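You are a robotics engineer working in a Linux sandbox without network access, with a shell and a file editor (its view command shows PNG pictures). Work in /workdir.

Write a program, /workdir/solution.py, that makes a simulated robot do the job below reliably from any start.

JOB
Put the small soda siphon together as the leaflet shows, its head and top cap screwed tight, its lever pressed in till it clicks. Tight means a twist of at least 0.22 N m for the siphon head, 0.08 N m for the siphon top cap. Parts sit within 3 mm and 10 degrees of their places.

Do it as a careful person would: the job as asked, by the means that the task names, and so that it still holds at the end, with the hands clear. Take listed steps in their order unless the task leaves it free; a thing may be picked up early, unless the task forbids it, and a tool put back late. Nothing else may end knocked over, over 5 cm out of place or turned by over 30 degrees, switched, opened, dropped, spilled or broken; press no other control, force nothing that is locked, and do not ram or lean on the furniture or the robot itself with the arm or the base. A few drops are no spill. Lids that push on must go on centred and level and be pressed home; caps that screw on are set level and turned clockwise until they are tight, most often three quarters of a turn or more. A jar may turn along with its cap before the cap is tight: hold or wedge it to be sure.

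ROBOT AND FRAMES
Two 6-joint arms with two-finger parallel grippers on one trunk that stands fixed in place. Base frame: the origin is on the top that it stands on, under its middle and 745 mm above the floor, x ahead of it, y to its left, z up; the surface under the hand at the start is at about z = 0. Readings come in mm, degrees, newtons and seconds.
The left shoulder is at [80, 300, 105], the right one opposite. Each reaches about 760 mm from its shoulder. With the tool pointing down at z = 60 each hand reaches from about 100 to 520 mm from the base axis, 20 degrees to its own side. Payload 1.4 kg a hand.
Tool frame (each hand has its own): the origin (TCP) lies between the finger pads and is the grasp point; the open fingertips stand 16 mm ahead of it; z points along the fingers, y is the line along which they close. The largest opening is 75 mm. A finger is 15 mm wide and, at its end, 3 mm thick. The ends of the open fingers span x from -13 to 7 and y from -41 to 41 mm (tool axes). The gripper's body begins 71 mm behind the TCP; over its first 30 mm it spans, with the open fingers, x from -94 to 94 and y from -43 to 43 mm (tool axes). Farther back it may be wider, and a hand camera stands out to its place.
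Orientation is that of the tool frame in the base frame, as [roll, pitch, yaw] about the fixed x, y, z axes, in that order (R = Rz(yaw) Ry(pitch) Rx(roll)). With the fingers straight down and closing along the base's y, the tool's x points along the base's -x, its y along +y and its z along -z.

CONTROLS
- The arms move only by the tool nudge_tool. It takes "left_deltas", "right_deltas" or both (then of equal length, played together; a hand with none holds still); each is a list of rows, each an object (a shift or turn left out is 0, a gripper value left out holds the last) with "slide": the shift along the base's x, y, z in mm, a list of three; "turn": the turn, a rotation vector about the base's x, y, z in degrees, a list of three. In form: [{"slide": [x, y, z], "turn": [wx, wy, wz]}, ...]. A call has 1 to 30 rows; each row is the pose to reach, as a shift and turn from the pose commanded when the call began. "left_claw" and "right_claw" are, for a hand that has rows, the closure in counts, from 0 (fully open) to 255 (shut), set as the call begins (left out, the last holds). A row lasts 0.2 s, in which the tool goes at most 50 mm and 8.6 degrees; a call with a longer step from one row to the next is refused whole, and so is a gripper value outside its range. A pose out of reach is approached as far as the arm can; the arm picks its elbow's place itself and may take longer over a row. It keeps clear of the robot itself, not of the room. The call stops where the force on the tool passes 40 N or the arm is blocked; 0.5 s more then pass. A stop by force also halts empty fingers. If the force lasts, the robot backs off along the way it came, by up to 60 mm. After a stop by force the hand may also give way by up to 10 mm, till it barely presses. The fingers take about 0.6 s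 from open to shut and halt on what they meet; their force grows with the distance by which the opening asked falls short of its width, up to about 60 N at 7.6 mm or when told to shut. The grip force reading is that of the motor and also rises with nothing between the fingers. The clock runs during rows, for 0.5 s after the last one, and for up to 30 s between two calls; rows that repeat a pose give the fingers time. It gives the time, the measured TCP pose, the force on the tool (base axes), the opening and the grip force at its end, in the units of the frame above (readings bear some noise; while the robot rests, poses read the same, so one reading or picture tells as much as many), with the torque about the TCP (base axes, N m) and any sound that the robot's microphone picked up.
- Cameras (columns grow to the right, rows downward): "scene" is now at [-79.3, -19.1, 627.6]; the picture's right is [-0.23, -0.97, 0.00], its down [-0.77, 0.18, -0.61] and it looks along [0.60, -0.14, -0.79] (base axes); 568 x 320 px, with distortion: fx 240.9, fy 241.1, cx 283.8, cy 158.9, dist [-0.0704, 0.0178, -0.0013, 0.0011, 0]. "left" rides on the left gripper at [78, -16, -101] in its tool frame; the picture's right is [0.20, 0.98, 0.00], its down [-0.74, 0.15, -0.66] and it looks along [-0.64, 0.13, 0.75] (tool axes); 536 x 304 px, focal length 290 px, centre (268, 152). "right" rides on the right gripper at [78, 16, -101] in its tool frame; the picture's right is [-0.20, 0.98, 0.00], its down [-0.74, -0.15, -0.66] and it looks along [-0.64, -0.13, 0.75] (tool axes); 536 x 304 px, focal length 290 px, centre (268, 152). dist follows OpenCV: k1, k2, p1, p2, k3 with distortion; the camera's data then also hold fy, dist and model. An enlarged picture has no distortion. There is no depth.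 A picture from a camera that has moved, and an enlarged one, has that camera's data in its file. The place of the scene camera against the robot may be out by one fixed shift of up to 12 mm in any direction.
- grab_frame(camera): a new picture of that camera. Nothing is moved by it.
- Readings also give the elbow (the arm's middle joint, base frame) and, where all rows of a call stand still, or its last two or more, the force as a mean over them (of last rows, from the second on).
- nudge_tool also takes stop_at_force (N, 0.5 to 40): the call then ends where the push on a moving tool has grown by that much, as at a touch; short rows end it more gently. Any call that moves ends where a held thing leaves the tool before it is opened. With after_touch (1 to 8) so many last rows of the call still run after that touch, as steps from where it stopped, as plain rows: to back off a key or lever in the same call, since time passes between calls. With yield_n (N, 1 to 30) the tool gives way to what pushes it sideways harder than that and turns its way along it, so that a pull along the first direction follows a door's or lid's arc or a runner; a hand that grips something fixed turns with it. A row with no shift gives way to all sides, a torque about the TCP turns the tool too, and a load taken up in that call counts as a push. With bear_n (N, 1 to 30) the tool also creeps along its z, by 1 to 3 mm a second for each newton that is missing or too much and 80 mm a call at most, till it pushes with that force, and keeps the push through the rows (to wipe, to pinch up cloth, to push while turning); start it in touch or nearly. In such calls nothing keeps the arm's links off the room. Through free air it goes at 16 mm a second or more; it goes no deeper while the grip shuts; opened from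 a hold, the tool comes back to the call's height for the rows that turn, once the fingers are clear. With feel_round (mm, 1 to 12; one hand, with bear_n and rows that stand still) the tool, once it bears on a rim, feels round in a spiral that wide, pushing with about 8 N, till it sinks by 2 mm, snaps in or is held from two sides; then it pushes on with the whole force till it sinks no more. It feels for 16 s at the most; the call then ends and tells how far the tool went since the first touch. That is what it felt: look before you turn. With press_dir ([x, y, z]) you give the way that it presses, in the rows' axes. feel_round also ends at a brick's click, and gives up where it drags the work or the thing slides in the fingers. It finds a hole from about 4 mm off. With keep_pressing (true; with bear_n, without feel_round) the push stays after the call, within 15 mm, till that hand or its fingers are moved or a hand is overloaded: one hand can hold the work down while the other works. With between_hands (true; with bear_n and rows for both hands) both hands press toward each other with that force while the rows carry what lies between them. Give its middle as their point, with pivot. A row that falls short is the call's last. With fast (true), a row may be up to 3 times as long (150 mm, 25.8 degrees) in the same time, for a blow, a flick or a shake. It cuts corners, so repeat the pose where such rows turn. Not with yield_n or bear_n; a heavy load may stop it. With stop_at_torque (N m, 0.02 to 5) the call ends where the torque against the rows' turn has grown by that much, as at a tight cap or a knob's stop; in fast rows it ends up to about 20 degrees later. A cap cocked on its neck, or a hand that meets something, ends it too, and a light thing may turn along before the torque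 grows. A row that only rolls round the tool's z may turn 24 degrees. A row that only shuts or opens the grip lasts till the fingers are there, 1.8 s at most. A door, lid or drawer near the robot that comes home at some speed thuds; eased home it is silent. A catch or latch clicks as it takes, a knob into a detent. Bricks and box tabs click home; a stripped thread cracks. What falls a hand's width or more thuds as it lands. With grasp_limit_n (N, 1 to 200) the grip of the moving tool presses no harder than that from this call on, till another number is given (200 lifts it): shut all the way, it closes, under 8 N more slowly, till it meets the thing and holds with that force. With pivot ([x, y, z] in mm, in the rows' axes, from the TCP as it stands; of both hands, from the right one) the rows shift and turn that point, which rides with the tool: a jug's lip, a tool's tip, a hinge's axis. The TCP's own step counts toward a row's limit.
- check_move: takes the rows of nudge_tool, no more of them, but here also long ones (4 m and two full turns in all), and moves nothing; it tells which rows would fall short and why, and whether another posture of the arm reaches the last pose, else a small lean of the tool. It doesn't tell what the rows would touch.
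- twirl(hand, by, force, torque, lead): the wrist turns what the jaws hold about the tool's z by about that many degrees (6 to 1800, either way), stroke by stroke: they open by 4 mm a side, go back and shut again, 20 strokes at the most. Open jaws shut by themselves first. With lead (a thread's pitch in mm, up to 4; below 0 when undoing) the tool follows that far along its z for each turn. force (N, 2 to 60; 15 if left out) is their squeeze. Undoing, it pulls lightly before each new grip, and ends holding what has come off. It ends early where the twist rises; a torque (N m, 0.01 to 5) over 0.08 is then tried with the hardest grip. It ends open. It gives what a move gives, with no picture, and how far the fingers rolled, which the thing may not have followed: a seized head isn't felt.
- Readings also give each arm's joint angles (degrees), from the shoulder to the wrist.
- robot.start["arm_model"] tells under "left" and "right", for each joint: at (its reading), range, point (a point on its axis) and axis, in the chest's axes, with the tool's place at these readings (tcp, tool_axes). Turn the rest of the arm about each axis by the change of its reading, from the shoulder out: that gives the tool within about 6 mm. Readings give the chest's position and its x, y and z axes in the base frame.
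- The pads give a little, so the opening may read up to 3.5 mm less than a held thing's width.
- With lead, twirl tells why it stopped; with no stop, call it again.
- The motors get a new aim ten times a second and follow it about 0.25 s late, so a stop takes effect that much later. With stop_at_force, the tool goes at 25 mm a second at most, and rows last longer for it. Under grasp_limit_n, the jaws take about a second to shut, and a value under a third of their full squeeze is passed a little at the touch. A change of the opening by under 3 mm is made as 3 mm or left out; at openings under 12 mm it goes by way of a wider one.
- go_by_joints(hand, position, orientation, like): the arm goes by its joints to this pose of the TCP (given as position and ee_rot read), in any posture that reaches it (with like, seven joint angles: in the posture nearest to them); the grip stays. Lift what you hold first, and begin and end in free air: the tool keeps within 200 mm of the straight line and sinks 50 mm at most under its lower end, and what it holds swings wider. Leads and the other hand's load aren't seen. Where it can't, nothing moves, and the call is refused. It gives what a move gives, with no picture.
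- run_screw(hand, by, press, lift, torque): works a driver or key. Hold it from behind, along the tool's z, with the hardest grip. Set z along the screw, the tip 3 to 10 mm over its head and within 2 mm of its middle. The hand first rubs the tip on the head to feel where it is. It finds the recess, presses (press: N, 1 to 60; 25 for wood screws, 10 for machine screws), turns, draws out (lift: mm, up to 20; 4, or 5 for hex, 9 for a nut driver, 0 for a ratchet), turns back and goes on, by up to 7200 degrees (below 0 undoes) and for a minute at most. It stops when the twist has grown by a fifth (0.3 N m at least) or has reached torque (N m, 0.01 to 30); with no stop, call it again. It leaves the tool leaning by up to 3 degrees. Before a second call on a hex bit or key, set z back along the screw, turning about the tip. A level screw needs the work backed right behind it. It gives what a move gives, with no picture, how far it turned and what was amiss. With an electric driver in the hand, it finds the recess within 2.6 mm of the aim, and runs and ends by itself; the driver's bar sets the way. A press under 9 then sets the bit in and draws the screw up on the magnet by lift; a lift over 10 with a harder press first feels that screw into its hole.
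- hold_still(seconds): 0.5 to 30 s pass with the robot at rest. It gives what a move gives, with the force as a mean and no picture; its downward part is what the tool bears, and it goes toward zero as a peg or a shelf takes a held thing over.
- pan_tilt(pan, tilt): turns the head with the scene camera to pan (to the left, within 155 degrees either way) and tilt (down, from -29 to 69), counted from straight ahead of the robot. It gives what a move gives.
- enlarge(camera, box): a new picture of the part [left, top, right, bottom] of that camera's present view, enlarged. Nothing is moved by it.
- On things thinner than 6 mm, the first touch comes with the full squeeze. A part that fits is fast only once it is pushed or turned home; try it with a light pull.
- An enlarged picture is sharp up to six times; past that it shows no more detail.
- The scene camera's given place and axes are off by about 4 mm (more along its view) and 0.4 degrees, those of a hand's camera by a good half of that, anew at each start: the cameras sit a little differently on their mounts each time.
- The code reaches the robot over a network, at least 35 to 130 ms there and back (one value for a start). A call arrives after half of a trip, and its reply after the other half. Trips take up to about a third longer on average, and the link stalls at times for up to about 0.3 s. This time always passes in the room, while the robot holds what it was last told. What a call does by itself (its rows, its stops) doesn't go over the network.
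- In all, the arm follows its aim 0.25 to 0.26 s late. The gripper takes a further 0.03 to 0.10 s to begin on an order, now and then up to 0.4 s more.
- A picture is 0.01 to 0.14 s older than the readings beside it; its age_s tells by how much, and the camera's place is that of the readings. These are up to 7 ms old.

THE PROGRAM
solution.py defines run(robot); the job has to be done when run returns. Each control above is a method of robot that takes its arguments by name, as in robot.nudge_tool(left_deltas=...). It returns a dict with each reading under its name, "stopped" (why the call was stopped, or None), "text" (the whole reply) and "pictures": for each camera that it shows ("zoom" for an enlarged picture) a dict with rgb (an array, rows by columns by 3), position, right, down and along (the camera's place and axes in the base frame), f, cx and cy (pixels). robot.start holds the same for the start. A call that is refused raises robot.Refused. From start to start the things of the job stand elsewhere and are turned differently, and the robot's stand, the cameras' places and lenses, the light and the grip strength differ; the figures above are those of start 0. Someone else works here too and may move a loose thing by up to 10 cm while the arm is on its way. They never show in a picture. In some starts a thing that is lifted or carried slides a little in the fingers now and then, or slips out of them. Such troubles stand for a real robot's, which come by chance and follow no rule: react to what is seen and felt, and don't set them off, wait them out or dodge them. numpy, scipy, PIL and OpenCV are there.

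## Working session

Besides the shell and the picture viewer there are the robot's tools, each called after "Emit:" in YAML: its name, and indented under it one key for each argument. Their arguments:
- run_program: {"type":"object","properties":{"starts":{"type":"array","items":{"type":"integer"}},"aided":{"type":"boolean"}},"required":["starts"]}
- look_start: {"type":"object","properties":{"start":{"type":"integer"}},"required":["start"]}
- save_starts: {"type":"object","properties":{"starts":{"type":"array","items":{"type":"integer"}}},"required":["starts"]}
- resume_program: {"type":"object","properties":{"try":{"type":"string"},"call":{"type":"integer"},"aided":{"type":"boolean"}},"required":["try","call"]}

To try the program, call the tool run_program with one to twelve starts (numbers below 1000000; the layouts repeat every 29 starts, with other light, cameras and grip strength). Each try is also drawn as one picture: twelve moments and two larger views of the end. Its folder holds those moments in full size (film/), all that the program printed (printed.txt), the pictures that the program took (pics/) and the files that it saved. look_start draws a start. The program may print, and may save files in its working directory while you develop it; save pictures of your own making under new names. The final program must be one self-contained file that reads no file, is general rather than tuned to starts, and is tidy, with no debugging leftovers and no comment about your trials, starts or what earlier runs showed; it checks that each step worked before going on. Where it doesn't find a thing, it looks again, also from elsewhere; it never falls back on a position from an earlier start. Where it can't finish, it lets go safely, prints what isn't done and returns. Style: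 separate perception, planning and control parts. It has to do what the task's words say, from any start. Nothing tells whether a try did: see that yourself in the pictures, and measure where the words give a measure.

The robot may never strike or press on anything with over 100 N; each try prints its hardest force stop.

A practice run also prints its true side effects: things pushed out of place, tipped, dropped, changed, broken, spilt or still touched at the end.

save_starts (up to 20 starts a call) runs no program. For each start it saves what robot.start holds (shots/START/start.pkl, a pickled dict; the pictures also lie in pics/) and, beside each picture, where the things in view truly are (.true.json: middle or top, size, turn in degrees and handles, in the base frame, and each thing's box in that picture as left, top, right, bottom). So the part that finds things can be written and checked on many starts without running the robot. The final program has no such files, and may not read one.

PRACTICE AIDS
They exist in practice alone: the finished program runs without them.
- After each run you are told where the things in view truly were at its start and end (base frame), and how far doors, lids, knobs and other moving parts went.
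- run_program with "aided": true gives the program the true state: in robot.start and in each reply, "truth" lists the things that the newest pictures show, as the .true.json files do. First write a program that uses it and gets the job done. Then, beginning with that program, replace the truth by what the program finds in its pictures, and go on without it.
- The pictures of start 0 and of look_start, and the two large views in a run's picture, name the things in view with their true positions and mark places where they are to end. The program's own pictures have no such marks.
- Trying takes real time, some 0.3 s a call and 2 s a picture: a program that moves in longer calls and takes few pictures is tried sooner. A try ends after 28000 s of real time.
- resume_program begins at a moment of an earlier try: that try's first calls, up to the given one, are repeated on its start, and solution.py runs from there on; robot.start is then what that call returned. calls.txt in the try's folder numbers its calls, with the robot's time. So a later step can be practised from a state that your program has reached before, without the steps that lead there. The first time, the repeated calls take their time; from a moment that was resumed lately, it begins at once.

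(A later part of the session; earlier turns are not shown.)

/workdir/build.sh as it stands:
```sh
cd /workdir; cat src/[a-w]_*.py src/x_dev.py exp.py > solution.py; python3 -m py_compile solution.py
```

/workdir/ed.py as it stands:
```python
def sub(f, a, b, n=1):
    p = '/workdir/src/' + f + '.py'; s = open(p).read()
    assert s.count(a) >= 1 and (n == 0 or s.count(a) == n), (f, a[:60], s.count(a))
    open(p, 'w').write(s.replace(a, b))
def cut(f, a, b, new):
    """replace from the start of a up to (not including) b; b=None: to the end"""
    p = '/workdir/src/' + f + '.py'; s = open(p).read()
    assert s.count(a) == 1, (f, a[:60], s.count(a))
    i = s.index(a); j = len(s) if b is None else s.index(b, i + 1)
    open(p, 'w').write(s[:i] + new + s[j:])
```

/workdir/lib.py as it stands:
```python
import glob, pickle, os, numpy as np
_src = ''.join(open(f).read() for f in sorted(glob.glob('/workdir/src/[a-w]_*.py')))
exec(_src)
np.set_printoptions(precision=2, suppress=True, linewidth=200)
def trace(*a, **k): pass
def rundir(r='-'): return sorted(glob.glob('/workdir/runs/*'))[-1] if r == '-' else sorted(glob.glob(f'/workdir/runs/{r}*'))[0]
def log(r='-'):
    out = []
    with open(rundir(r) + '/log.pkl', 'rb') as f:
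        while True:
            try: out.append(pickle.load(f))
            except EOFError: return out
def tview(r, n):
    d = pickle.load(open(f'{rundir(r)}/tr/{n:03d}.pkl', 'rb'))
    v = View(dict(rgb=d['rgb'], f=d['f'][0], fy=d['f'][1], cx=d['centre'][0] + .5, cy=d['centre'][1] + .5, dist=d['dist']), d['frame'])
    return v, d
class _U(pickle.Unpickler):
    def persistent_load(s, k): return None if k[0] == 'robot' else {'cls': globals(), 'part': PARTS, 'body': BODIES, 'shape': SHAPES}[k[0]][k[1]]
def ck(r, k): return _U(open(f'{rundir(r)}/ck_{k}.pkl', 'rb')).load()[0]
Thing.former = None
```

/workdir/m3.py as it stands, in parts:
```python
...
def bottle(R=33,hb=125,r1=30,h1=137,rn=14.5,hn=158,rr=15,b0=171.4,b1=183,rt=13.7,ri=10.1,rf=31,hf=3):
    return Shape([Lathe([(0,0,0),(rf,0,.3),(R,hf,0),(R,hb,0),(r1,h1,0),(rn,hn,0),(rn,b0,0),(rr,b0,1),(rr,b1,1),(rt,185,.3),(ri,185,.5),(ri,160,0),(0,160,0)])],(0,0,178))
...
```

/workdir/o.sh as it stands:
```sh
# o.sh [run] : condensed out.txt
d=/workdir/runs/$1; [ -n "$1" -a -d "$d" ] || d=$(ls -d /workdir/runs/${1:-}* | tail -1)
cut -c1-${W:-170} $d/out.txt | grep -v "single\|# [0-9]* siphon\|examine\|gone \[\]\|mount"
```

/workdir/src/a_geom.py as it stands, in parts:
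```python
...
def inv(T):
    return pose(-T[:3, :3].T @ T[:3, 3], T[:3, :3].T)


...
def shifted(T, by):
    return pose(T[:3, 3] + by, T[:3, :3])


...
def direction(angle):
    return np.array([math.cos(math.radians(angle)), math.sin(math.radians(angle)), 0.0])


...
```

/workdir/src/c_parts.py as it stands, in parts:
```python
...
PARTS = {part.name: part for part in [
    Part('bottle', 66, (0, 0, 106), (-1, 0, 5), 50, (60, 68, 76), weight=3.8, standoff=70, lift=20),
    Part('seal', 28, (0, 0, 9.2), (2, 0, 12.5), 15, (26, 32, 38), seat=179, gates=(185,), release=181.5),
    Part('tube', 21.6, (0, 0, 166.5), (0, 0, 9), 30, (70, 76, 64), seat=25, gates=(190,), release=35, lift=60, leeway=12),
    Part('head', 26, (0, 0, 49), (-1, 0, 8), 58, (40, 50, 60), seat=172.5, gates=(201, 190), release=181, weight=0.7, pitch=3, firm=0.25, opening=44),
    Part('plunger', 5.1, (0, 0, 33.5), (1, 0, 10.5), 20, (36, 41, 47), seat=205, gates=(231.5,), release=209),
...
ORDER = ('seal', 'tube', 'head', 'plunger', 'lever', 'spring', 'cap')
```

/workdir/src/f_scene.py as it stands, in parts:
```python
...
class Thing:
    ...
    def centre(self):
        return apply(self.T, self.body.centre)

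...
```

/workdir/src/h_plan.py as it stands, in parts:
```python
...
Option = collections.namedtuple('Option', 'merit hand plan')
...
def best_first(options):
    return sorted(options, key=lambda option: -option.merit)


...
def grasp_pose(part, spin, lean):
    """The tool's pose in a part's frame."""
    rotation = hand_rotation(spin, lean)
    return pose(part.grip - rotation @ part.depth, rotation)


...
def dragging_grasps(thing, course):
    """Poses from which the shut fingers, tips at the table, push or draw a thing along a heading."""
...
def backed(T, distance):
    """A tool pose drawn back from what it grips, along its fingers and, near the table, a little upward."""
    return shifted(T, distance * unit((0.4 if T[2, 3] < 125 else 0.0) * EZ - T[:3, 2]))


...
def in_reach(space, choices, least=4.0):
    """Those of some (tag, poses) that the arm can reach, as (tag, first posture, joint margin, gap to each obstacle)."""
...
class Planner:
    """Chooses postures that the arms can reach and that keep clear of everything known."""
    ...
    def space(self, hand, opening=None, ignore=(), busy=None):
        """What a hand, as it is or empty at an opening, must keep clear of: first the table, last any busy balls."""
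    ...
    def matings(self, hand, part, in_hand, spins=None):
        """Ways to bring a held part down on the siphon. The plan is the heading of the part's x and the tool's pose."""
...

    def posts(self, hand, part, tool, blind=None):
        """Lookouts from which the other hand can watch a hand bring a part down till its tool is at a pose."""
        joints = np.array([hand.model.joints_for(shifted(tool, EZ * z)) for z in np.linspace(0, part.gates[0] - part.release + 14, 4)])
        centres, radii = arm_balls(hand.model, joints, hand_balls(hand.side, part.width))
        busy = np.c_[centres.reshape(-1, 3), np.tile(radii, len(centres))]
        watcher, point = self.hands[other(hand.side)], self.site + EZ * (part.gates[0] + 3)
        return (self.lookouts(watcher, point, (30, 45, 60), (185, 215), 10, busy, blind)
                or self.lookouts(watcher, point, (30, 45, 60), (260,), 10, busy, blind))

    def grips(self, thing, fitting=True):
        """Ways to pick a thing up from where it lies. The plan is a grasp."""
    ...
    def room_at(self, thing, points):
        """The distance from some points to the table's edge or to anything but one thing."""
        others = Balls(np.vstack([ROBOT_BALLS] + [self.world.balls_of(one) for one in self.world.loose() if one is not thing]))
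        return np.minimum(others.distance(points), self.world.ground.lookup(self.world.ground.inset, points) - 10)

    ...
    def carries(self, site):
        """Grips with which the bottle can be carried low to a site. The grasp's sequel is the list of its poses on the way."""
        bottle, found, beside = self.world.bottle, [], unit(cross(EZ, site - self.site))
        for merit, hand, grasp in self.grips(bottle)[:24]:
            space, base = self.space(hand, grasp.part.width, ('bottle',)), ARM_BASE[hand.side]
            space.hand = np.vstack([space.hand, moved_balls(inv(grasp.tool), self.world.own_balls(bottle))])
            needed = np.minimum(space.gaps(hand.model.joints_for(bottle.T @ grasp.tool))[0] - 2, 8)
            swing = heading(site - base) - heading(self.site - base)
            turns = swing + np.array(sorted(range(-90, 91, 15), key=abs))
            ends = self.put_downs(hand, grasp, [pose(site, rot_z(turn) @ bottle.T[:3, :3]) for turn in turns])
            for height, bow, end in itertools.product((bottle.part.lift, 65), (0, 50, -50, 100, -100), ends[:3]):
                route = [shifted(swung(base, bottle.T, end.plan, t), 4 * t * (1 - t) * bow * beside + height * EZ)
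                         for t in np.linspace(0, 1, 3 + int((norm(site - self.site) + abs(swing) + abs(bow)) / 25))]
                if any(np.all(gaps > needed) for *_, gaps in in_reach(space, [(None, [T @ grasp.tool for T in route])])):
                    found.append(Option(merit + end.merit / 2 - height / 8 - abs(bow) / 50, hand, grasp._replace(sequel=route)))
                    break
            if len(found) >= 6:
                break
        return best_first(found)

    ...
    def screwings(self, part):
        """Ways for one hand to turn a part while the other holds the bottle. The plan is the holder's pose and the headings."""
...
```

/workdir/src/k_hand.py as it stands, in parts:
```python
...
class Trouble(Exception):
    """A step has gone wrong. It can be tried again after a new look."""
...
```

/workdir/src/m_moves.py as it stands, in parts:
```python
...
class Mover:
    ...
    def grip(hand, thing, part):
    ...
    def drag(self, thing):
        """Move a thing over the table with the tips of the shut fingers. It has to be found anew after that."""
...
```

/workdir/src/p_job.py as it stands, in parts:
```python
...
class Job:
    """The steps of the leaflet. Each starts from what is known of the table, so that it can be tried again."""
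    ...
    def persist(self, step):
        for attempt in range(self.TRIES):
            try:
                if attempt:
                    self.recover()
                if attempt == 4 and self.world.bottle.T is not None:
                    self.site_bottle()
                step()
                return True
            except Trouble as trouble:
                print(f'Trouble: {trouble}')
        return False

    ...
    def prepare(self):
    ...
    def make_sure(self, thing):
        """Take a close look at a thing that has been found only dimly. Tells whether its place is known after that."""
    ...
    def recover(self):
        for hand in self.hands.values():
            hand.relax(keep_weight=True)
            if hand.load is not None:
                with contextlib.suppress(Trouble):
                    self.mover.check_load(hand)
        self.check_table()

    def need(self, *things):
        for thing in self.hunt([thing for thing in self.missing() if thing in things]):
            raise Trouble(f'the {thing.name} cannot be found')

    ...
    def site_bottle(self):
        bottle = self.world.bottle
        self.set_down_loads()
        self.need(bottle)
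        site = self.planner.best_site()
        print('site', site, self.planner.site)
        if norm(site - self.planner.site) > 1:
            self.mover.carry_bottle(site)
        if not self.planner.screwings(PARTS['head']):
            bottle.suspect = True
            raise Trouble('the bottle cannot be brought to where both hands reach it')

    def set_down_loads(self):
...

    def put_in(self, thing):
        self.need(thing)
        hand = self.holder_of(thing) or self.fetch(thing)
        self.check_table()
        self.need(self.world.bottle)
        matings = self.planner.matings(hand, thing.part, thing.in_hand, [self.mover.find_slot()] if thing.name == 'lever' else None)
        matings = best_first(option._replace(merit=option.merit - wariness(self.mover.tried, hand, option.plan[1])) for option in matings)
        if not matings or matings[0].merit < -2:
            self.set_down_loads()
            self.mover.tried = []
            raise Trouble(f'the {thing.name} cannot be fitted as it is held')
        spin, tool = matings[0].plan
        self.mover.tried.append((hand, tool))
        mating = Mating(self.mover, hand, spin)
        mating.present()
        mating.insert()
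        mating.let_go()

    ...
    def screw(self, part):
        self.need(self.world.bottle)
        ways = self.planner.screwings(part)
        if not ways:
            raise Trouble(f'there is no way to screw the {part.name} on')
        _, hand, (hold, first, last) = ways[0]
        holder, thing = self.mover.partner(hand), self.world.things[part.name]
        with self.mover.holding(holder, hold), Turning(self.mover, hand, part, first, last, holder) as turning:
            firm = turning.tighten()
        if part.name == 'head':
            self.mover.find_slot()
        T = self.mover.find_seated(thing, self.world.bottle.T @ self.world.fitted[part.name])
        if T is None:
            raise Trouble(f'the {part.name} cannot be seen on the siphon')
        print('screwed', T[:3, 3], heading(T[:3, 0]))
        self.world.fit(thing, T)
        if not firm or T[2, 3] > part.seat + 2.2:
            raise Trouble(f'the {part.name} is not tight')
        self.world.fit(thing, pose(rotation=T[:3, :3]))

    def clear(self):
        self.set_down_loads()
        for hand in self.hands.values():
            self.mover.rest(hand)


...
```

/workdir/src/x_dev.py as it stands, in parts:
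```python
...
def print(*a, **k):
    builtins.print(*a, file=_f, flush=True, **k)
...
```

```bash
cd /workdir && cat > e1.py <<'EOF'
from ed import *
sub('p_job', '''                if attempt == 4 and self.world.bottle.T is not None:
                    self.site_bottle()
''', '')
sub('p_job', '''        if not self.planner.screwings(PARTS['head']):
            bottle.suspect = True
            raise Trouble('the bottle cannot be brought to where both hands reach it')
''', '')
sub('p_job', '''    def put_in(self, thing):
        self.need(thing)
''', '''    def put_in(self, thing):
        if not self.planner.fittable(thing.part):
            self.site_bottle()
            raise Trouble(f'the bottle stood where the {thing.name} cannot be fitted')
        self.need(thing)
''')
sub('p_job', '''        if not ways:
            raise Trouble(f'there is no way to screw the {part.name} on')
''', '''        if not ways:
            self.site_bottle()
            raise Trouble(f'the bottle stood where the {part.name} cannot be screwed on')
''')
sub('h_plan', '''    def posts(self, hand, part''', '''    def fittable(self, part):
        """Whether a hand could fit a part, with the siphon where it stands."""
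        return any(self.matings(hand, part, inv(grasp_pose(part, 0, lean))) for hand in self.hands.values() for lean in part.leans)

    def posts(self, hand, part''')
sub('h_plan', '''        for merit, hand, grasp in self.grips(bottle)[:24]:
''', '''        for merit, hand, grasp in [grip for grip in self.grips(bottle) if grip.plan.part is bottle.part or not self.world.fitted][:24]:
''')
EOF
python3 e1.py && sh build.sh && python3 - <<'EOF'
from lib import *
import time
m=ck('068_start85',2); P=m.planner
t=time.time(); print([P.fittable(PARTS[n]) for n in ORDER], time.time()-t)
m=ck('068_start81',2); P=m.planner
t=time.time(); print([P.fittable(PARTS[n]) for n in ORDER], time.time()-t)
EOF
cat src/k_hand.py
```

```text
[False, False, False, False, False, False, False] 1.1160662174224854
[True, True, True, True, True, True, True] 0.21204495429992676


# =====================================================================================
# Control: the link to the robot and the two hands
# =====================================================================================

class Trouble(Exception):
    """A step has gone wrong. It can be tried again after a new look."""


class Link:
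    """The robot's tools, and the newest readings that they gave."""

    def __init__(self, robot):
        self.robot, self.heard = robot, []
        self.note(robot.start)

    def note(self, reply):
        self.readings = reply
        self.poses = {side: read_pose(side, reply) for side in SIDES}

    def call(self, tool, **arguments):
        try:
            reply = getattr(self.robot, tool)(**arguments)
        except self.robot.Refused as refusal:
            raise Trouble(f'{tool} was refused: {refusal}') from None
        if 'clock' in reply:
            self.note(reply)
            reply['stopped'] = reply['stopped'] or next((line for line in reply['text'].splitlines() if 'out of reach' in line), None)
        if reply.get('heard'):
            self.heard.append(reply['heard'])
        return reply


def eased(costs):
    """Indices into a path, whose steps cost so many rows each, for rows that start and end gently."""
    total = np.cumsum(np.r_[0.0, costs])
    count = 1
    while True:
        k = np.arange(count) + 0.75
        rates = np.minimum(1.0, np.minimum(k, k[::-1]) / 2.0)
        if rates.sum() >= total[-1]:
            return np.interp(np.cumsum(rates) / rates.sum() * total[-1], total + 1e-9 * np.arange(len(total)), np.arange(len(total)))
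        count += 1


class Hand:
    """An arm with its gripper. Poses are true ones, as far as the calibration knows; the aim is the joints' command."""

    PLAY = 0.11

    def __init__(self, link, model):
        self.link, self.model, self.side = link, model, model.side
        self.aim = self.read
        self.play = 0.0
        self.claw = 0
        self.load, self.width = None, 0.0
        self.push, self.push_point, self.twist = np.zeros(3), np.zeros(3), 0.0

    @property
    def read(self):
        return inverse(self.side, self.link.poses[self.side])

    @property
    def joints(self):
        return self.read + (self.play, 0, 0, 0, 0, 0)

    @property
    def pose(self):
        return self.model.true_pose(self.joints)

    @property
    def opening(self):
        return self.link.readings[self.side + '_grip_width']

    @property
    def idle(self):
        return self.load is None and self.claw < 255

    @property
    def force(self):
        return np.array(self.link.readings[self.side + '_contact_force'], float)

    @property
    def torque(self):
        return np.array(self.link.readings[self.side + '_wrist_torque'], float)

    @property
    def lag(self):
        """How far the TCP is from where its aim should hold it: large where something is in the way."""
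        return self.link.poses[self.side][:3, 3] - forward(self.side, self.aim - self.lead(self.read))[:3, 3]

    @property
    def hindrance(self):
        """How much of the lag is more than friction accounts for."""
        return norm(self.lag) - 7 - max(0.0, outreach(self.side, self.aim) - 400) / 25

    @property
    def strain(self):
        """How far the joints trail their aim, beyond what the hand's push accounts for."""
        return self.aim - self.joints - self.lead(self.joints)

    def lead(self, joints):
        """How far the aim must be ahead of the soft joints for the hand's push and its twist about the upright."""
        if not self.push.any() and not self.twist:
            return np.zeros(6)
        return levers(self.side, joints, self.push_point) @ np.r_[self.push, 0, 0, self.twist] / JOINT_SPRING

    def exert(self, up=0.0, point=(0, 0, 0), twist=0.0):
        """From the next move on, push upward with so many newtons at a point of the tool's frame, and twist."""
        self.push, self.push_point, self.twist = up * EZ, np.array(point, float), twist

    def effort(self, point=(0, 0, 0), twisting=False):
        """The force with which a point of the tool's frame pushes on the room, and the twist, by the strain of the joints."""
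        A = levers(self.side, self.read, point)[:, [0, 1, 2, 5] if twisting else [0, 1, 2]]
        strain = (self.aim - self.read) * JOINT_SPRING
        return np.linalg.lstsq(A / JOINT_FRICTION[:, None], strain / JOINT_FRICTION, rcond=None)[0]

    def balls(self, bare=False):
        """The balls of the hand and, unless it is taken bare, of its load."""
        own = hand_balls(self.side, self.opening)
        return own if bare or self.load is None else np.vstack([own, moved_balls(self.load.in_hand, self.load.body.balls)])

    def arm_balls(self, joints=None, bare=False):
        """The balls of the whole arm as it stands, or in some postures."""
        centres, radii = arm_balls(self.model, self.joints if joints is None else joints, self.balls(bare))
        return np.c_[centres.reshape(-1, 3), np.tile(radii, len(centres))]

    def joints_for(self, T):
        joints = self.model.joints_for(T)
        if joint_margin(self.side, joints) < -1:
            raise Trouble(f'the {self.side} hand cannot reach its goal')
        return joints

    def send(self, aims, **options):
        """One call, with a row for each aim. Gives the reply."""
        start, before = forward(self.side, self.aim), self.read[0]
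        rows = [{'slide': (T[:3, 3] - start[:3, 3]).tolist(), 'turn': rotvec(T[:3, :3] @ start[:3, :3].T).tolist()}
                for T in (forward(self.side, aim) for aim in aims)]
        reply = self.link.call('nudge_tool', **{self.side + '_deltas': rows}, **options)
        for swing in np.diff([before] + [aim[0] + before - self.aim[0] for aim in aims[:-1]] + [self.read[0]]):
            self.play = float(np.clip(self.play - swing, -self.PLAY, self.PLAY))
        self.aim = self.read if reply['stopped'] or 'bear_n' in options else aims[-1]
        return reply

    def follow(self, path, speed=36.0, turn=7.5, **options):
        """Run through a dense path of aims at so many millimetres and degrees a row. Gives why it stopped, or None."""
        path = np.array(path)
        poses = [forward(self.side, aim) for aim in path]
        costs = np.array([max(np.divide(gap(a, b), (speed, turn))) for a, b in zip(poses, poses[1:])])
        costs = np.maximum(costs, np.abs(np.diff(path, axis=0)).max(1) / 10.0)
        calls = math.ceil(costs.sum() / 24 + 1e-6)
        ends = np.minimum(np.searchsorted(np.cumsum(costs), costs.sum() * np.arange(1, calls + 1) / calls) + 1, len(costs))
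        for first, last in zip(np.r_[0, ends[:-1]], ends):
            at = first + eased(costs[first:last])
            stopped = self.send(np.stack([np.interp(at, np.arange(len(path)), q) for q in path.T], 1), **options)['stopped']
            if stopped:
                return stopped
        return None

    def require(self, stopped):
        if stopped:
            raise Trouble(f'the {self.side} hand was stopped: {stopped}')

    def travel(self, corners, speed=36.0):
        """Follow a planned path through free air."""
        path = np.vstack([between_joints(a, b, 8.0)[1:] for a, b in zip(corners, corners[1:])])
        self.require(self.follow([self.aim] + [joints + self.lead(joints) for joints in path], speed))
        if self.hindrance > 2:
            self.send([self.aim])
        if self.hindrance > 2:
            self.aim = self.read
            raise Trouble(f'the {self.side} hand fell short of its goal')

    def sweep(self, poses, keep_lag=False, **options):
        """Go through closely spaced poses. The joints' present lag is kept, or fades out."""
        lag = self.strain
        fade = np.ones(len(poses)) if keep_lag else np.linspace(1, 0, len(poses) + 1)[1:]
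        path = [self.joints_for(T) for T in poses]
        return self.follow([self.aim] + [q + self.lead(q) + lag * share for q, share in zip(path, fade)], **options)

    def line(self, goal, speed=12.0, keep_lag=False):
        start = self.pose
        count = 1 + int(max(np.divide(gap(start, goal), (5.0, 2.0))))
        self.require(self.sweep([blend(start, goal, (k + 1) / count) for k in range(count)], keep_lag, speed=speed, turn=5.0))

    def miss(self, goal, point=(0, 0, 0)):
        """From a point of the tool's frame to where it would be with the hand at the goal."""
        return apply(goal, point) - apply(self.pose, point)

    def reach(self, goal, point=(0, 0, 0), across=0.6, rise=1.0, speed=12.0):
        """Go to a pose in a straight line, and creep till a point of the tool's frame is that near to its place.
        The joints stick and slip, so their lag is averaged over the tries, and the later tries ask for less."""
        if max(np.divide(gap(self.pose, goal), (4.0, 2.0))) > 1:
            self.line(goal, speed)
        joints, trim = self.joints_for(goal), 0.0
        for attempt in range(18):
            miss = self.miss(goal, point)
            if max(norm(miss[:2]) / across, abs(miss[2]) / rise, gap(self.pose, goal)[1] / 0.9) < max(1.0, attempt / 8):
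                return
            if self.hindrance > 0:
                self.line(self.pose)
                break
            trim = (trim + self.strain) / 2
            self.require(self.send([joints + self.lead(joints) + trim + 0.3 * (joints - self.joints)])['stopped'])
        if norm(self.miss(goal, point)) > 4:
            raise Trouble(f'the {self.side} hand is held back')

    def set_claw(self, counts, **options):
        self.claw = counts
        return self.send([self.aim], **{self.side + '_claw': counts}, **options)

    def relax(self, keep_weight=False):
        """Stop pushing, and stay."""
        if not (keep_weight and self.load):
            self.exert()
        self.line(self.pose, 8.0)

    def open(self, width=75.0):
        self.load = None
        self.exert()
        counts = round(255 * (1 - width / 75.0))
        if counts != self.claw:
            self.set_claw(counts, grasp_limit_n=200)

    def pinch(self, width):
        """Bring the fingers to an opening, as for a soft thing that any set force would crush."""
        self.open(width)
        self.send([self.aim])

    def close(self, force):
        """Shut the fingers with that force, and wait till they rest. Gives the opening."""
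        self.set_claw(255, grasp_limit_n=force)
        for _ in range(4):
            before = self.opening
            self.send([self.aim])
            if abs(self.opening - before) < 0.5:
                break
        return self.opening
```

```bash
cd /workdir && cat > exp.py <<'EOF'
_fg = fitting_grasps
def fitting_grasps(thing):
    return [g for g in _fg(thing) if thing.name != 'bottle' or g.part.width < 50]
def _drags(self, thing):
    found = []
    for course in range(0, 360, 45):
        if self.room_at(thing, thing.centre + np.outer((25, 50), direction(course))).min() < thing.body.radius + 20: continue
        grasps = dragging_grasps(thing, course)
        choices = [(grasp, [T, backed(T, 25), backed(T, 50), shifted(T, grasp.sequel / 2), shifted(T, grasp.sequel), backed(shifted(T, grasp.sequel), 50)])
                   for grasp, T in ((grasp, thing.T @ grasp.tool) for grasp in grasps)]
        for hand in self.hands.values():
            found += [Option(min(margin, 10) + min(gaps[1:].min(), 12) * 1.5 - grasp.dislike - course / 200, hand, grasp)
                      for grasp, _, margin, gaps in in_reach(self.space(hand, 3.0, (thing.name,)), choices) if gaps[1:].min() > -2]
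    return best_first(found)
def run(robot):
    import traceback
    try:
        job = Job(robot); job.prepare(); job.persist(job.site_bottle)
        Planner.drags = _drags
        for name in ('seal', 'plunger', 'cap', 'lever', 'head', 'spring'):
            th = job.world.things[name]
            try:
                job.need(th); before = th.centre
                job.mover.tried = []
                job.mover.drag(th); guess = th.centre; ok = job.make_sure(th); job.need(th)
                builtins.print(name, before.round(), guess.round(), ok, th.centre.round(), th.T[2, 2].round(2))
            except Trouble as t:
                builtins.print(name, t); job.recover()
        job.clear()
    except Exception: builtins.print(traceback.format_exc()[-900:])
EOF
sh build.sh
```

```text
(no output)
```

Emit:
run_program:
  starts: [56,3]
  aided: true

```text
start 56: the program ran to its end; ended at 252 s after 146 calls; force stops 0; side effects: none; picture: runs/069_start56/film.png
truly, at the start (base frame, mm): small siphon bottle middle [18.0, 543.0, 93.0], turned -30.0 degrees; dip tube middle [231.0, 565.0, 100.0], turned -102.0 degrees; valve plunger middle [-12.0, 292.0, 19.0], turned 95.0 degrees; valve spring middle [228.0, 143.0, 8.0], turned -40.0 degrees; siphon head middle [198.0, 436.0, 13.0], turned 134.0 degrees; siphon lever middle [242.0, 206.0, 7.0], turned -37.0 degrees; siphon top cap middle [154.0, 218.0, 14.0], turned -70.0 degrees; bicarbonate box middle [505.0, -220.0, 85.0], turned -100.0 degrees; tube stand middle [231.0, 564.0, 25.0], turned -102.0 degrees; siphon leaflet middle [433.0, 685.0, 133.0], turned -89.0 degrees
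truly, at the end (base frame, mm): small siphon bottle middle [309.0, -2.0, 93.0], turned 178.0 degrees; dip tube middle [231.0, 565.0, 100.0], turned -102.0 degrees; valve plunger middle [-12.0, 292.0, 19.0], turned 95.0 degrees; valve spring middle [278.0, 144.0, 8.0], turned -23.0 degrees; siphon head middle [242.0, 440.0, 13.0], turned 154.0 degrees; siphon lever middle [290.0, 205.0, 7.0], turned -54.0 degrees; siphon top cap middle [155.0, 267.0, 14.0], turned -75.0 degrees
seal there is no way to grip the seal
plunger there is no way to grip the plunger
cap [150. 216.  14.] [152. 266.  14.] True [153. 268.  14.] 1.0
lever [244. 203.   6.] [292. 204.   6.] True [292. 202.   6.] 1.0
head [184. 446.  20.] [227. 445.  18.] True [225. 446.  19.] -0.25
spring [227. 145.   8.] [276. 141.   7.] True [276. 145.   8.] 1.0

start 3: the program ran to its end; ended at 254 s after 156 calls; force stops 0; side effects: none; picture: runs/069_start3/film.png
truly, at the start (base frame, mm): small siphon bottle middle [108.0, -132.0, 93.0], turned 127.0 degrees; neck seal middle [374.0, 27.0, 6.0], turned 121.0 degrees; dip tube middle [330.0, 127.0, 100.0], turned -85.0 degrees; valve plunger middle [141.0, -236.0, 19.0], turned -140.0 degrees; siphon head middle [199.0, 248.0, 13.0], turned -7.0 degrees; siphon lever middle [487.0, -218.0, 7.0], turned 26.0 degrees; siphon top cap middle [252.0, -361.0, 14.0], turned -132.0 degrees; siphon leaflet middle [557.0, 363.0, 133.0], turned -95.0 degrees; tube stand middle [330.0, 127.0, 25.0], turned -85.0 degrees; bicarbonate box middle [605.0, -520.0, 85.0], turned -100.0 degrees
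truly, at the end (base frame, mm): small siphon bottle middle [242.0, -15.0, 93.0], turned 151.0 degrees; neck seal middle [423.0, 32.0, 6.0], turned 119.0 degrees; dip tube middle [330.0, 127.0, 100.0], turned -85.0 degrees; valve plunger middle [170.0, -203.0, 19.0], turned -140.0 degrees; valve spring middle [398.0, -211.0, 8.0], turned 146.0 degrees; siphon head middle [225.0, 253.0, 13.0], turned -22.0 degrees; siphon lever middle [521.0, -219.0, 7.0], turned 27.0 degrees; siphon top cap middle [269.0, -363.0, 14.0], turned -137.0 degrees
seal [368.  25.   7.] [419.  24.   7.] True [421.  30.   7.] 1.0
plunger [ 138. -238.   13.] [ 168. -206.   13.] True [ 167. -202.   13.] 1.0
cap [ 250. -363.   14.] [ 255. -363.   14.] True [ 268. -366.   14.] 1.0
lever [ 491. -220.    6.] [ 540. -218.    6.] True [ 524. -217.    6.] 1.0
head [212. 249.  19.] [257. 250.  17.] True [240. 252.  18.] -0.24
spring [ 362. -243.    8.] [ 394. -214.    8.] True [ 396. -211.    7.] 1.0
```

```bash
cd /workdir && : > exp.py && sh build.sh && rm -rf bak/src_070 && cp -r src bak/src_070
```

```text
(no output)
```

Emit:
run_program:
  starts: [114,30,34,37,70,47,57,35,36,54]

```text
start 114: the program ran to its end; ended at 1298 s after 837 calls; force stops 0; side effects: none; picture: runs/070_start114/film.png
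truly, at the start (base frame, mm): small siphon bottle middle [18.0, 543.0, 93.0], turned -30.0 degrees; dip tube middle [231.0, 565.0, 100.0], turned -102.0 degrees; valve plunger middle [-12.0, 292.0, 19.0], turned 95.0 degrees; valve spring middle [228.0, 143.0, 8.0], turned -40.0 degrees; siphon head middle [198.0, 436.0, 13.0], turned 134.0 degrees; siphon lever middle [242.0, 206.0, 7.0], turned -37.0 degrees; siphon top cap middle [154.0, 218.0, 14.0], turned -70.0 degrees; bicarbonate box middle [505.0, -220.0, 85.0], turned -100.0 degrees; tube stand middle [231.0, 564.0, 25.0], turned -102.0 degrees; siphon leaflet middle [433.0, 685.0, 133.0], turned -89.0 degrees
truly, at the end (base frame, mm): small siphon bottle middle [297.0, 0.0, 93.0], turned -177.0 degrees; neck seal middle [297.0, 0.0, 184.0], turned -115.0 degrees; dip tube middle [297.0, 0.0, 113.0], turned 141.0 degrees; siphon head middle [290.0, -18.0, 202.0], turned 69.0 degrees; siphon lever middle [306.0, 25.0, 225.0], turned 69.0 degrees; siphon top cap middle [297.0, 0.0, 238.0], turned -177.0 degrees
Trouble: the left hand cannot reach its goal
Trouble: the seal cannot be fitted as it is held
Trouble: the left hand cannot reach its goal
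Trouble: the right hand cannot reach its goal
The siphon is put together.

start 30: the program ran to its end; ended at 1099 s after 766 calls; force stops 0; side effects: none; picture: runs/070_start30/film.png
truly, at the start (base frame, mm): small siphon bottle middle [364.0, 47.0, 93.0], turned 119.0 degrees; neck seal middle [264.0, 236.0, 6.0], turned 165.0 degrees; dip tube middle [538.0, 289.0, 100.0], turned -151.0 degrees; valve plunger middle [452.0, 220.0, 19.0], turned 121.0 degrees; valve spring middle [410.0, 189.0, 8.0], turned 52.0 degrees; siphon head middle [404.0, 478.0, 13.0], turned 156.0 degrees; siphon lever middle [178.0, -65.0, 7.0], turned 13.0 degrees; siphon top cap middle [109.0, 50.0, 14.0], turned -165.0 degrees; tube stand middle [538.0, 289.0, 25.0], turned -151.0 degrees; bicarbonate box middle [202.0, -442.0, 85.0], turned -145.0 degrees; siphon leaflet middle [784.0, 206.0, 133.0], turned -140.0 degrees
truly, at the end (base frame, mm): small siphon bottle middle [365.0, 45.0, 93.0], turned 22.0 degrees; valve plunger middle [365.0, 46.0, 224.0], turned -3.0 degrees; valve spring middle [364.0, 46.0, 231.0], turned 30.0 degrees; siphon head middle [351.0, 58.0, 202.0], turned -41.0 degrees; siphon lever middle [385.0, 27.0, 225.0], turned -41.0 degrees; siphon top cap middle [365.0, 45.0, 238.0], turned -90.0 degrees
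The siphon is put together.

start 34: the program ran to its end; ended at 1049 s after 757 calls; force stops 0; side effects: none; picture: runs/070_start34/film.png
truly, at the start (base frame, mm): small siphon bottle middle [169.0, 5.0, 93.0], turned -61.0 degrees; neck seal middle [322.0, 168.0, 6.0], turned 125.0 degrees; dip tube middle [414.0, 214.0, 100.0], turned -134.0 degrees; valve plunger middle [486.0, 60.0, 19.0], turned 80.0 degrees; valve spring middle [336.0, 62.0, 8.0], turned -166.0 degrees; siphon head middle [530.0, 236.0, 13.0], turned 139.0 degrees; siphon lever middle [258.0, 31.0, 7.0], turned 170.0 degrees; siphon top cap middle [156.0, -136.0, 14.0], turned -74.0 degrees; tube stand middle [414.0, 214.0, 25.0], turned -134.0 degrees; bicarbonate box middle [166.0, -477.0, 85.0], turned -145.0 degrees; siphon leaflet middle [740.0, 160.0, 133.0], turned -130.0 degrees
truly, at the end (base frame, mm): small siphon bottle middle [357.0, -70.0, 93.0], turned 75.0 degrees; siphon head middle [371.0, -57.0, 202.0], turned -137.0 degrees; siphon lever middle [337.0, -88.0, 225.0], turned -137.0 degrees; siphon top cap middle [357.0, -70.0, 238.0], turned -35.0 degrees
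The siphon is put together.

start 37: the program ran to its end; ended at 1097 s after 744 calls; force stops 0; side effects: none; picture: runs/070_start37/film.png
truly, at the start (base frame, mm): small siphon bottle middle [295.0, 97.0, 93.0], turned 96.0 degrees; neck seal middle [389.0, 161.0, 6.0], turned -148.0 degrees; dip tube middle [480.0, 331.0, 100.0], turned -122.0 degrees; valve plunger middle [202.0, 11.0, 19.0], turned 123.0 degrees; valve spring middle [435.0, 96.0, 8.0], turned -92.0 degrees; siphon lever middle [293.0, 222.0, 7.0], turned 125.0 degrees; siphon top cap middle [190.0, -95.0, 14.0], turned 103.0 degrees; tube stand middle [480.0, 331.0, 25.0], turned -122.0 degrees; bicarbonate box middle [166.0, -407.0, 85.0], turned -145.0 degrees; siphon leaflet middle [746.0, 254.0, 133.0], turned -140.0 degrees
truly, at the end (base frame, mm): small siphon bottle middle [296.0, 97.0, 93.0], turned 83.0 degrees; dip tube middle [296.0, 98.0, 113.0], turned 178.0 degrees; siphon head middle [311.0, 85.0, 202.0], turned 140.0 degrees; siphon lever middle [276.0, 114.0, 225.0], turned 140.0 degrees; siphon top cap middle [296.0, 97.0, 238.0], turned 133.0 degrees
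The siphon is put together.

start 70: the program ran to its end; ended at 1175 s after 807 calls; force stops 0; side effects: none; picture: runs/070_start70/film.png
truly, at the start (base frame, mm): small siphon bottle middle [280.0, 384.0, 93.0], turned 123.0 degrees; neck seal middle [376.0, 67.0, 6.0], turned 14.0 degrees; dip tube middle [537.0, 310.0, 100.0], turned -121.0 degrees; valve plunger middle [282.0, 219.0, 19.0], turned 159.0 degrees; siphon head middle [607.0, 422.0, 13.0], turned -70.0 degrees; siphon lever middle [273.0, 68.0, 7.0], turned -103.0 degrees; siphon top cap middle [234.0, -116.0, 14.0], turned 80.0 degrees; bicarbonate box middle [166.0, -407.0, 85.0], turned -145.0 degrees
truly, at the end (base frame, mm): small siphon bottle middle [338.0, -40.0, 93.0], turned -94.0 degrees; valve plunger middle [339.0, -39.0, 224.0], turned -12.0 degrees; siphon head middle [324.0, -26.0, 202.0], turned -44.0 degrees; siphon lever middle [357.0, -58.0, 225.0], turned -44.0 degrees; siphon top cap middle [338.0, -40.0, 238.0], turned 49.0 degrees
The siphon is put together.

start 47: the program ran to its end; ended at 1126 s after 820 calls; force stops 0; side effects: none; picture: runs/070_start47/film.png
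truly, at the start (base frame, mm): small siphon bottle middle [465.0, 88.0, 93.0], turned 34.0 degrees; neck seal middle [588.0, 380.0, 6.0], turned -28.0 degrees; dip tube middle [399.0, 282.0, 100.0], turned -166.0 degrees; valve plunger middle [284.0, 205.0, 19.0], turned 76.0 degrees; valve spring middle [307.0, 108.0, 8.0], turned -26.0 degrees; siphon head middle [483.0, 372.0, 13.0], turned -150.0 degrees; siphon lever middle [335.0, -14.0, 7.0], turned 155.0 degrees; siphon top cap middle [211.0, -63.0, 14.0], turned -5.0 degrees; tube stand middle [398.0, 282.0, 25.0], turned -166.0 degrees; bicarbonate box middle [237.0, -407.0, 85.0], turned -145.0 degrees; siphon leaflet middle [792.0, 239.0, 133.0], turned -136.0 degrees
truly, at the end (base frame, mm): small siphon bottle middle [397.0, 53.0, 93.0], turned 119.0 degrees; valve spring middle [397.0, 53.0, 231.0], turned -6.0 degrees; siphon head middle [414.0, 43.0, 202.0], turned 148.0 degrees; siphon lever middle [375.0, 68.0, 225.0], turned 147.0 degrees; siphon top cap middle [397.0, 53.0, 238.0], turned 39.0 degrees; bicarbonate box middle [237.0, -407.0, 85.0], turned -145.0 degrees
Trouble: the spring is not where it was
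The siphon is put together.

start 57: the program ran to its end; ended at 1095 s after 775 calls; force stops 0; side effects: none; picture: runs/070_start57/film.png
truly, at the start (base frame, mm): small siphon bottle middle [300.0, -47.0, 93.0], turned 64.0 degrees; neck seal middle [246.0, 70.0, 6.0], turned -71.0 degrees; dip tube middle [392.0, 293.0, 100.0], turned -107.0 degrees; valve plunger middle [64.0, -139.0, 19.0], turned 133.0 degrees; valve spring middle [107.0, 52.0, 8.0], turned -12.0 degrees; siphon head middle [345.0, 99.0, 13.0], turned -55.0 degrees; siphon lever middle [198.0, 31.0, 7.0], turned 143.0 degrees; siphon top cap middle [307.0, -183.0, 14.0], turned 71.0 degrees; tube stand middle [392.0, 293.0, 25.0], turned -107.0 degrees; bicarbonate box middle [131.0, -513.0, 85.0], turned -145.0 degrees; siphon leaflet middle [716.0, 141.0, 133.0], turned -142.0 degrees
truly, at the end (base frame, mm): small siphon bottle middle [289.0, -50.0, 93.0], turned 143.0 degrees; siphon head middle [299.0, -67.0, 202.0], turned 122.0 degrees; siphon lever middle [274.0, -28.0, 225.0], turned 122.0 degrees; siphon top cap middle [289.0, -50.0, 238.0], turned 101.0 degrees
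The siphon is put together.

start 35: the program ran to its end; ended at 1183 s after 813 calls; force stops 0; side effects: none; picture: runs/070_start35/film.png
truly, at the start (base frame, mm): small siphon bottle middle [151.0, -130.0, 93.0], turned -81.0 degrees; neck seal middle [411.0, -178.0, 6.0], turned -106.0 degrees; dip tube middle [599.0, 18.0, 100.0], turned -166.0 degrees; valve plunger middle [236.0, 26.0, 19.0], turned 125.0 degrees; siphon head middle [393.0, 83.0, 15.0], turned -18.0 degrees; siphon lever middle [308.0, -4.0, 7.0], turned 167.0 degrees; siphon top cap middle [348.0, -144.0, 14.0], turned 90.0 degrees; siphon leaflet middle [727.0, -274.0, 133.0], turned 179.0 degrees; tube stand middle [599.0, 18.0, 25.0], turned -166.0 degrees
truly, at the end (base frame, mm): small siphon bottle middle [267.0, 101.0, 93.0], turned 82.0 degrees; valve plunger middle [267.0, 101.0, 224.0], turned -132.0 degrees; siphon head middle [282.0, 89.0, 202.0], turned 141.0 degrees; siphon lever middle [246.0, 118.0, 225.0], turned 141.0 degrees; siphon top cap middle [267.0, 101.0, 238.0], turned 105.0 degrees
Trouble: the bottle is not where it was
Trouble: there is no free path for the right arm
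Trouble: the head cannot be seen over the siphon
The siphon is put together.

start 36: the program ran to its end; ended at 1098 s after 721 calls; force stops 0; side effects: none; picture: runs/070_start36/film.png
truly, at the start (base frame, mm): small siphon bottle middle [246.0, 1.0, 93.0], turned -82.0 degrees; neck seal middle [450.0, 348.0, 6.0], turned 110.0 degrees; dip tube middle [382.0, 203.0, 100.0], turned -102.0 degrees; valve plunger middle [185.0, 119.0, 19.0], turned 19.0 degrees; valve spring middle [224.0, -98.0, 8.0], turned -52.0 degrees; siphon head middle [240.0, 308.0, 13.0], turned 0.0 degrees; siphon lever middle [33.0, -181.0, 7.0], turned -145.0 degrees; siphon top cap middle [282.0, 130.0, 14.0], turned 159.0 degrees; tube stand middle [382.0, 203.0, 25.0], turned -102.0 degrees; siphon leaflet middle [655.0, 146.0, 133.0], turned -136.0 degrees; bicarbonate box middle [95.0, -477.0, 85.0], turned -145.0 degrees
truly, at the end (base frame, mm): small siphon bottle middle [240.0, -6.0, 93.0], turned -174.0 degrees; valve plunger middle [241.0, -5.0, 224.0], turned -74.0 degrees; valve spring middle [241.0, -5.0, 231.0], turned -86.0 degrees; siphon head middle [229.0, 10.0, 202.0], turned -54.0 degrees; siphon lever middle [256.0, -27.0, 225.0], turned -54.0 degrees; siphon top cap middle [240.0, -6.0, 238.0], turned 135.0 degrees
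  STOPPED 666 stopped in row 8 (right hand): the held thing left the tool; the commanded pose is now the measu
Trouble: the right hand was stopped: stopped in row 8 (right hand): the held thing left the tool; the commande
The siphon is put together.

start 54: the program ran to its end; ended at 1118 s after 735 calls; force stops 0; side effects: none; picture: runs/070_start54/film.png
truly, at the start (base frame, mm): small siphon bottle middle [409.0, 18.0, 93.0], turned -104.0 degrees; neck seal middle [350.0, -102.0, 6.0], turned -158.0 degrees; dip tube middle [301.0, 168.0, 100.0], turned -77.0 degrees; valve plunger middle [173.0, -74.0, 19.0], turned -165.0 degrees; valve spring middle [413.0, -191.0, 8.0], turned -129.0 degrees; siphon head middle [376.0, 323.0, 13.0], turned 71.0 degrees; siphon lever middle [236.0, -154.0, 7.0], turned 15.0 degrees; siphon top cap middle [553.0, -313.0, 14.0], turned 151.0 degrees; tube stand middle [301.0, 168.0, 25.0], turned -77.0 degrees; siphon leaflet middle [616.0, 265.0, 133.0], turned -91.0 degrees; bicarbonate box middle [655.0, -570.0, 85.0], turned -100.0 degrees
truly, at the end (base frame, mm): small siphon bottle middle [323.0, 18.0, 93.0], turned -96.0 degrees; siphon head middle [311.0, 2.0, 202.0], turned 52.0 degrees; siphon lever middle [339.0, 39.0, 225.0], turned 53.0 degrees; siphon top cap middle [323.0, 18.0, 238.0], turned -154.0 degrees
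The siphon is put together.
```

```bash
cd /workdir; W=170 sh o.sh 070_start114 | grep -B7 -A3 "^Trouble" ; echo -----------35; W=170 sh o.sh 070_start35 | grep -B8 -A3 "^Trouble"; echo -------36;  W=190 sh o.sh 070_start36 | grep -B8 -A22 "^Trouble"
```

```text
  # 32 sight seal 0.85 n222 [139.16 402.04  -1.14] axis [ 0.56 -0.22]
at grasp t230.0 left p [142.9  398.12  17.15] lag [-0.18 -0.33 -0.33] E [-0.01  0.    0.22  0.03] F [ 0.1 -0.6  1.3] M [ 0.01  0.03 -0.01] w 39.8 0.1 None {}
lifted t233.8 left p [140.95 398.7   40.91] lag [-1.72  0.63 -1.24] E [ 0.89 -1.34  2.89  0.05] F [ 0.8  0.1 -2. ] M [ 0.03 -0.06 -0.04] w 23.4 2.8 None {}
  # 33 inspect seal 0.55 n178 [139.78 400.39  19.6 ] axis [-1.7   2.39]
   in hand change [ 0.18 -2.9   0.1 ] [-3.78  0.46  3.27]
  # 34 inspect seal 0.57 n184 [420.83 124.68  21.02] axis [-1.57 -2.3 ]
   in hand change [0.28 0.26 0.05] [-0.14  0.02  0.15]
Trouble: the left hand cannot reach its goal
  # 35 inspect seal 0.56 n182 [421.13 124.74  21.09] axis [-1.75 -3.11]
   in hand change [-0.18 -0.84  0.06] [-0.05  0.01  0.13]
  # 36 inspect seal 0.57 n178 [437.31 120.1   23.52] axis [3.63 2.59]
   in hand change [ 0.58 -4.23  0.54] [-1.19  0.19  1.67]
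put down t254.2 left p [437.64 117.76  23.52] lag [0.33 0.21 2.53] E [ 0.44 -0.01 -0.35  0.06] F [-2.1  0.5  1. ] M [ 0.03  0.05 -0.01] w 23.4 3.3 None {}
  # 37 sight seal 0.90 n169 [442.87 121.54  -2.68] axis [-0.11  1.15]
Trouble: the seal cannot be fitted as it is held
  # 38 sight seal 0.80 n226 [443.99 122.99  -1.79] axis [0.2  0.05]
approach seal left 47 merit 45 lean 32 [-24.5   18.19 110.13  19.83   2.01   6.34]
  # 39 sight seal 0.83 n244 [444.65 122.91  -1.93] axis [-0.01  0.36]
--
at grasp t681.5 left p [-22.01 289.87  20.6 ] lag [-0.17 -0.94  1.  ] E [ 0.58  0.75 -1.5   0.  ] F [ 1.1  2.8 -0.8] M [-0.04  0.09 -0.01] w 25.9 0.1 None {}
lifted t685.6 left p [-22.95 288.87  45.77] lag [ 0.36 -0.25 -0.41] E [-0.17 -0.1   0.31  0.01] F [ 1.2  3.2 -3.7] M [-0.05  0.07  0.03] w 12.8 15.6 None {}
  # 103 inspect plunger 0.55 n149 [-16.52 294.37  26.54] axis [-2.15  0.56]
   in hand change [-1.92  0.76 -0.96] [ 0.89 -1.53 -1.15]
  # 104 inspect plunger 0.54 n146 [ 300.59 -163.     22.52] axis [-1.94  3.05]
   in hand change [-1.33 -0.29 -0.67] [-0.49 -0.51  0.96]
put down t713.6 left p [ 292.47 -162.87   22.33] lag [-0.95 -1.    3.83] E [ 0.64 -0.12 -0.7   0.02] F [  1.9 -13.9   2.5] M [0.06 0.15 0.04] w 12.8 16.2 None {}
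Trouble: the left hand cannot reach its goal
  # 105 sight plunger 0.67 n170 [ 304.72 -162.04   -1.69] axis [-0.58  0.29]
approach plunger right 57 merit 46 lean 36 [ 30.57 -20.61 144.43  17.76   1.04   0.46]
  # 106 sight plunger 0.65 n172 [ 306.75 -162.16   -1.41] axis [-0.66 -0.1 ]
--
seated spring (array([-0.11, -0.02, -0.39]), array([0.4 , 0.08]))
===== STEP 9 put the cap in place: call 612 clock 964.2 real 964 cpu 220
  # 170 sight cap 0.83 n214 [152.98 220.36  -0.73] axis [ 0.17 -0.22]
approach cap right 12 merit 39 lean 52 [ 69.83  41.61  78.14  29.05 -46.07 -52.74]
  # 171 sight cap 0.74 n187 [152.52 218.76   0.34] axis [ 0.15 -0.47]
  # 172 sight cap 0.64 n214 [149.8  219.67   0.54] axis [-0.68 -0.  ]
at grasp t994.0 right p [157.77 216.73  23.43] lag [-0.26 -0.5  -1.43] E [ 0.13  0.59  0.25 -0.02] F [2.4 4.3 1. ] M [-0.01 -0.01  0.02] w 50.0 0.0 None {}
Trouble: the right hand cannot reach its goal
  # 173 inspect cap 0.71 n168 [151.98 218.96   0.93] axis [-0.34 -0.21]
   in hand change [ 0.09  0.34 -0.12] [-1.55 -0.14 -1.22]
  # 174 inspect cap 0.73 n172 [291.36   3.79 255.26] axis [0.32 0.62]
-----------35
  # 68 sight head 0.50 n131 [421.1  104.13  16.63] axis [-18.57 -54.19]
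  # 69 sight head 0.55 n235 [420.33 102.95  16.12] axis [-18.7  -54.14]
at grasp t259.0 left p [405.58  58.22  25.15] lag [ 1.32 -0.23  2.92] E [ 0.31 -0.5  -1.31  0.06] F [0.4 0.6 0.7] M [ 0.04  0.02 -0.02] w 44.4 0.1 None {}
lifted t262.6 left p [404.36  58.87  46.17] lag [-0.79  1.52 -3.72] E [-0.16 -0.01  2.08 -0.02] F [-2.4  1.7 -3.3] M [-0.06 -0.08  0.06] w 25.2 58.2 None {}
  # 70 inspect head 0.63 n302 [418.09 104.35  38.26] axis [-16.75 -54.79]
   in hand change [ 1.18  0.53 -1.86] [ 0.31 -0.06 -0.6 ]
  # 71 inspect head 0.79 n311 [277.17 102.96 216.84] axis [-0.1  -0.08]
   in hand change [ 1.58 -0.07 -0.06] [-0.05 -0.03  0.16]
Trouble: the bottle is not where it was
  # 72 inspect head 0.79 n311 [277.18 103.48 215.42] axis [ 0.11 -0.3 ]
   in hand change [-0.02  0.    0.  ] [0.   0.01 0.02]
  gone ['bottle']
Trouble: there is no free path for the right arm
  # 74 inspect head 0.78 n311 [276.87 103.33 215.02] axis [ 0.15 -0.42]
   in hand change [0.03 0.01 0.02] [-0.    0.02  0.02]
  # 75 inspect head 0.78 n310 [273.85 100.1  214.18] axis [ 0.24 -0.28]
   in hand change [-0.03  0.    0.08] [ 0.02 -0.03 -0.03]
  # 76 sight bottle 0.75 n198 [278.77 102.84   0.46] axis [0.22 0.23]
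  hover 0 [ -0.94  -0.01 209.06]
Trouble: the head cannot be seen over the siphon
  # 85 inspect head 0.77 n310 [279.18 104.78 211.38] axis [ 0.36 -0.57]
   in hand change [ 0.05 -0.05  0.18] [-0.03 -0.    0.02]
  # 86 inspect head 0.77 n287 [278.62 105.3  213.07] axis [-0.27 -2.07]
-------36
stroke cap h 226.6 turn 90 [0.07 0.07 0.13 0.02 0.05 0.05 0.04 0.07 0.11 0.09 0.16 0.08] w 32.4 [235.23  -2.14]
stroke cap h 226.2 turn 90 [ 0.02  0.08 -0.01 -0.01  0.03  0.11  0.03 -0.04  0.03  0.07  0.01  0.01] w 32.4 [235.12  -2.25]
stroke cap h 225.8 turn 90 [ 0.06  0.14  0.01  0.03 -0.01 -0.03  0.05 -0.04  0.03  0.04  0.08 -0.03] w 32.2 [235.23  -2.05]
stroke cap h 225.5 turn 90 [ 0.06  0.06  0.11  0.01  0.04  0.12  0.04 -0.04  0.07  0.09  0.06  0.05] w 32.4 [235.23  -2.14]
stroke cap h 225.1 turn 90 [ 0.07  0.15  0.01  0.05  0.01  0.11 -0.   -0.07  0.06  0.02  0.16  0.01] w 32.4 [235.23  -2.05]
stroke cap h 224.7 turn 90 [ 0.05  0.07  0.04  0.03 -0.    0.09 -0.05 -0.04  0.13  0.18  0.11  0.1 ] w 32.4 [235.24  -2.03]
stroke cap h 224.3 turn 30 [0.22 0.27 0.27 0.13] w 33.2 [235.03  -2.14]
  STOPPED 666 stopped in row 8 (right hand): the held thing left the tool; the commanded pose is now the measured one
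Trouble: the right hand was stopped: stopped in row 8 (right hand): the held thing left the tool; the commanded pose is now the measured one
  # 170 sight bottle 0.79 n345 [234.67  -1.39  -0.96] axis [ 0.07 -0.06]
holding t1042.2 left p [227.9    1.44 115.41] lag [-0.64 -1.04  0.  ] E [-0.65 -1.86 -1.28  0.44] F [-0.1 -0.3  1. ] M [-0.12  0.07  0.1 ] w 65.6 33.4 None {}
  # 171 sight bottle 0.71 n165 [235.74  -3.75  -0.37] axis [ 0.33 -0.08]
stroke cap h 224.2 turn 30 [0.26 0.34 0.35 0.08] w 33.2 [236.43  -4.17]
stroke cap h 224.2 turn 30 [0.32 0.29 0.43 0.24] w 33.2 [235.52  -5.78]
stroke cap h 224.1 turn 29 [0.37 0.36 0.48 0.28] w 33.2 [235.53  -5.68]
  # 173 seated cap 0.88 n122 [234.92  -7.31 224.52] axis [ 0.29 -0.22]
screwed [234.92  -7.31 224.52] -42.92016993582369
===== STEP 11 take the hands clear: call 719 clock 1087.8 real 1128 cpu 122
The siphon is put together.
```

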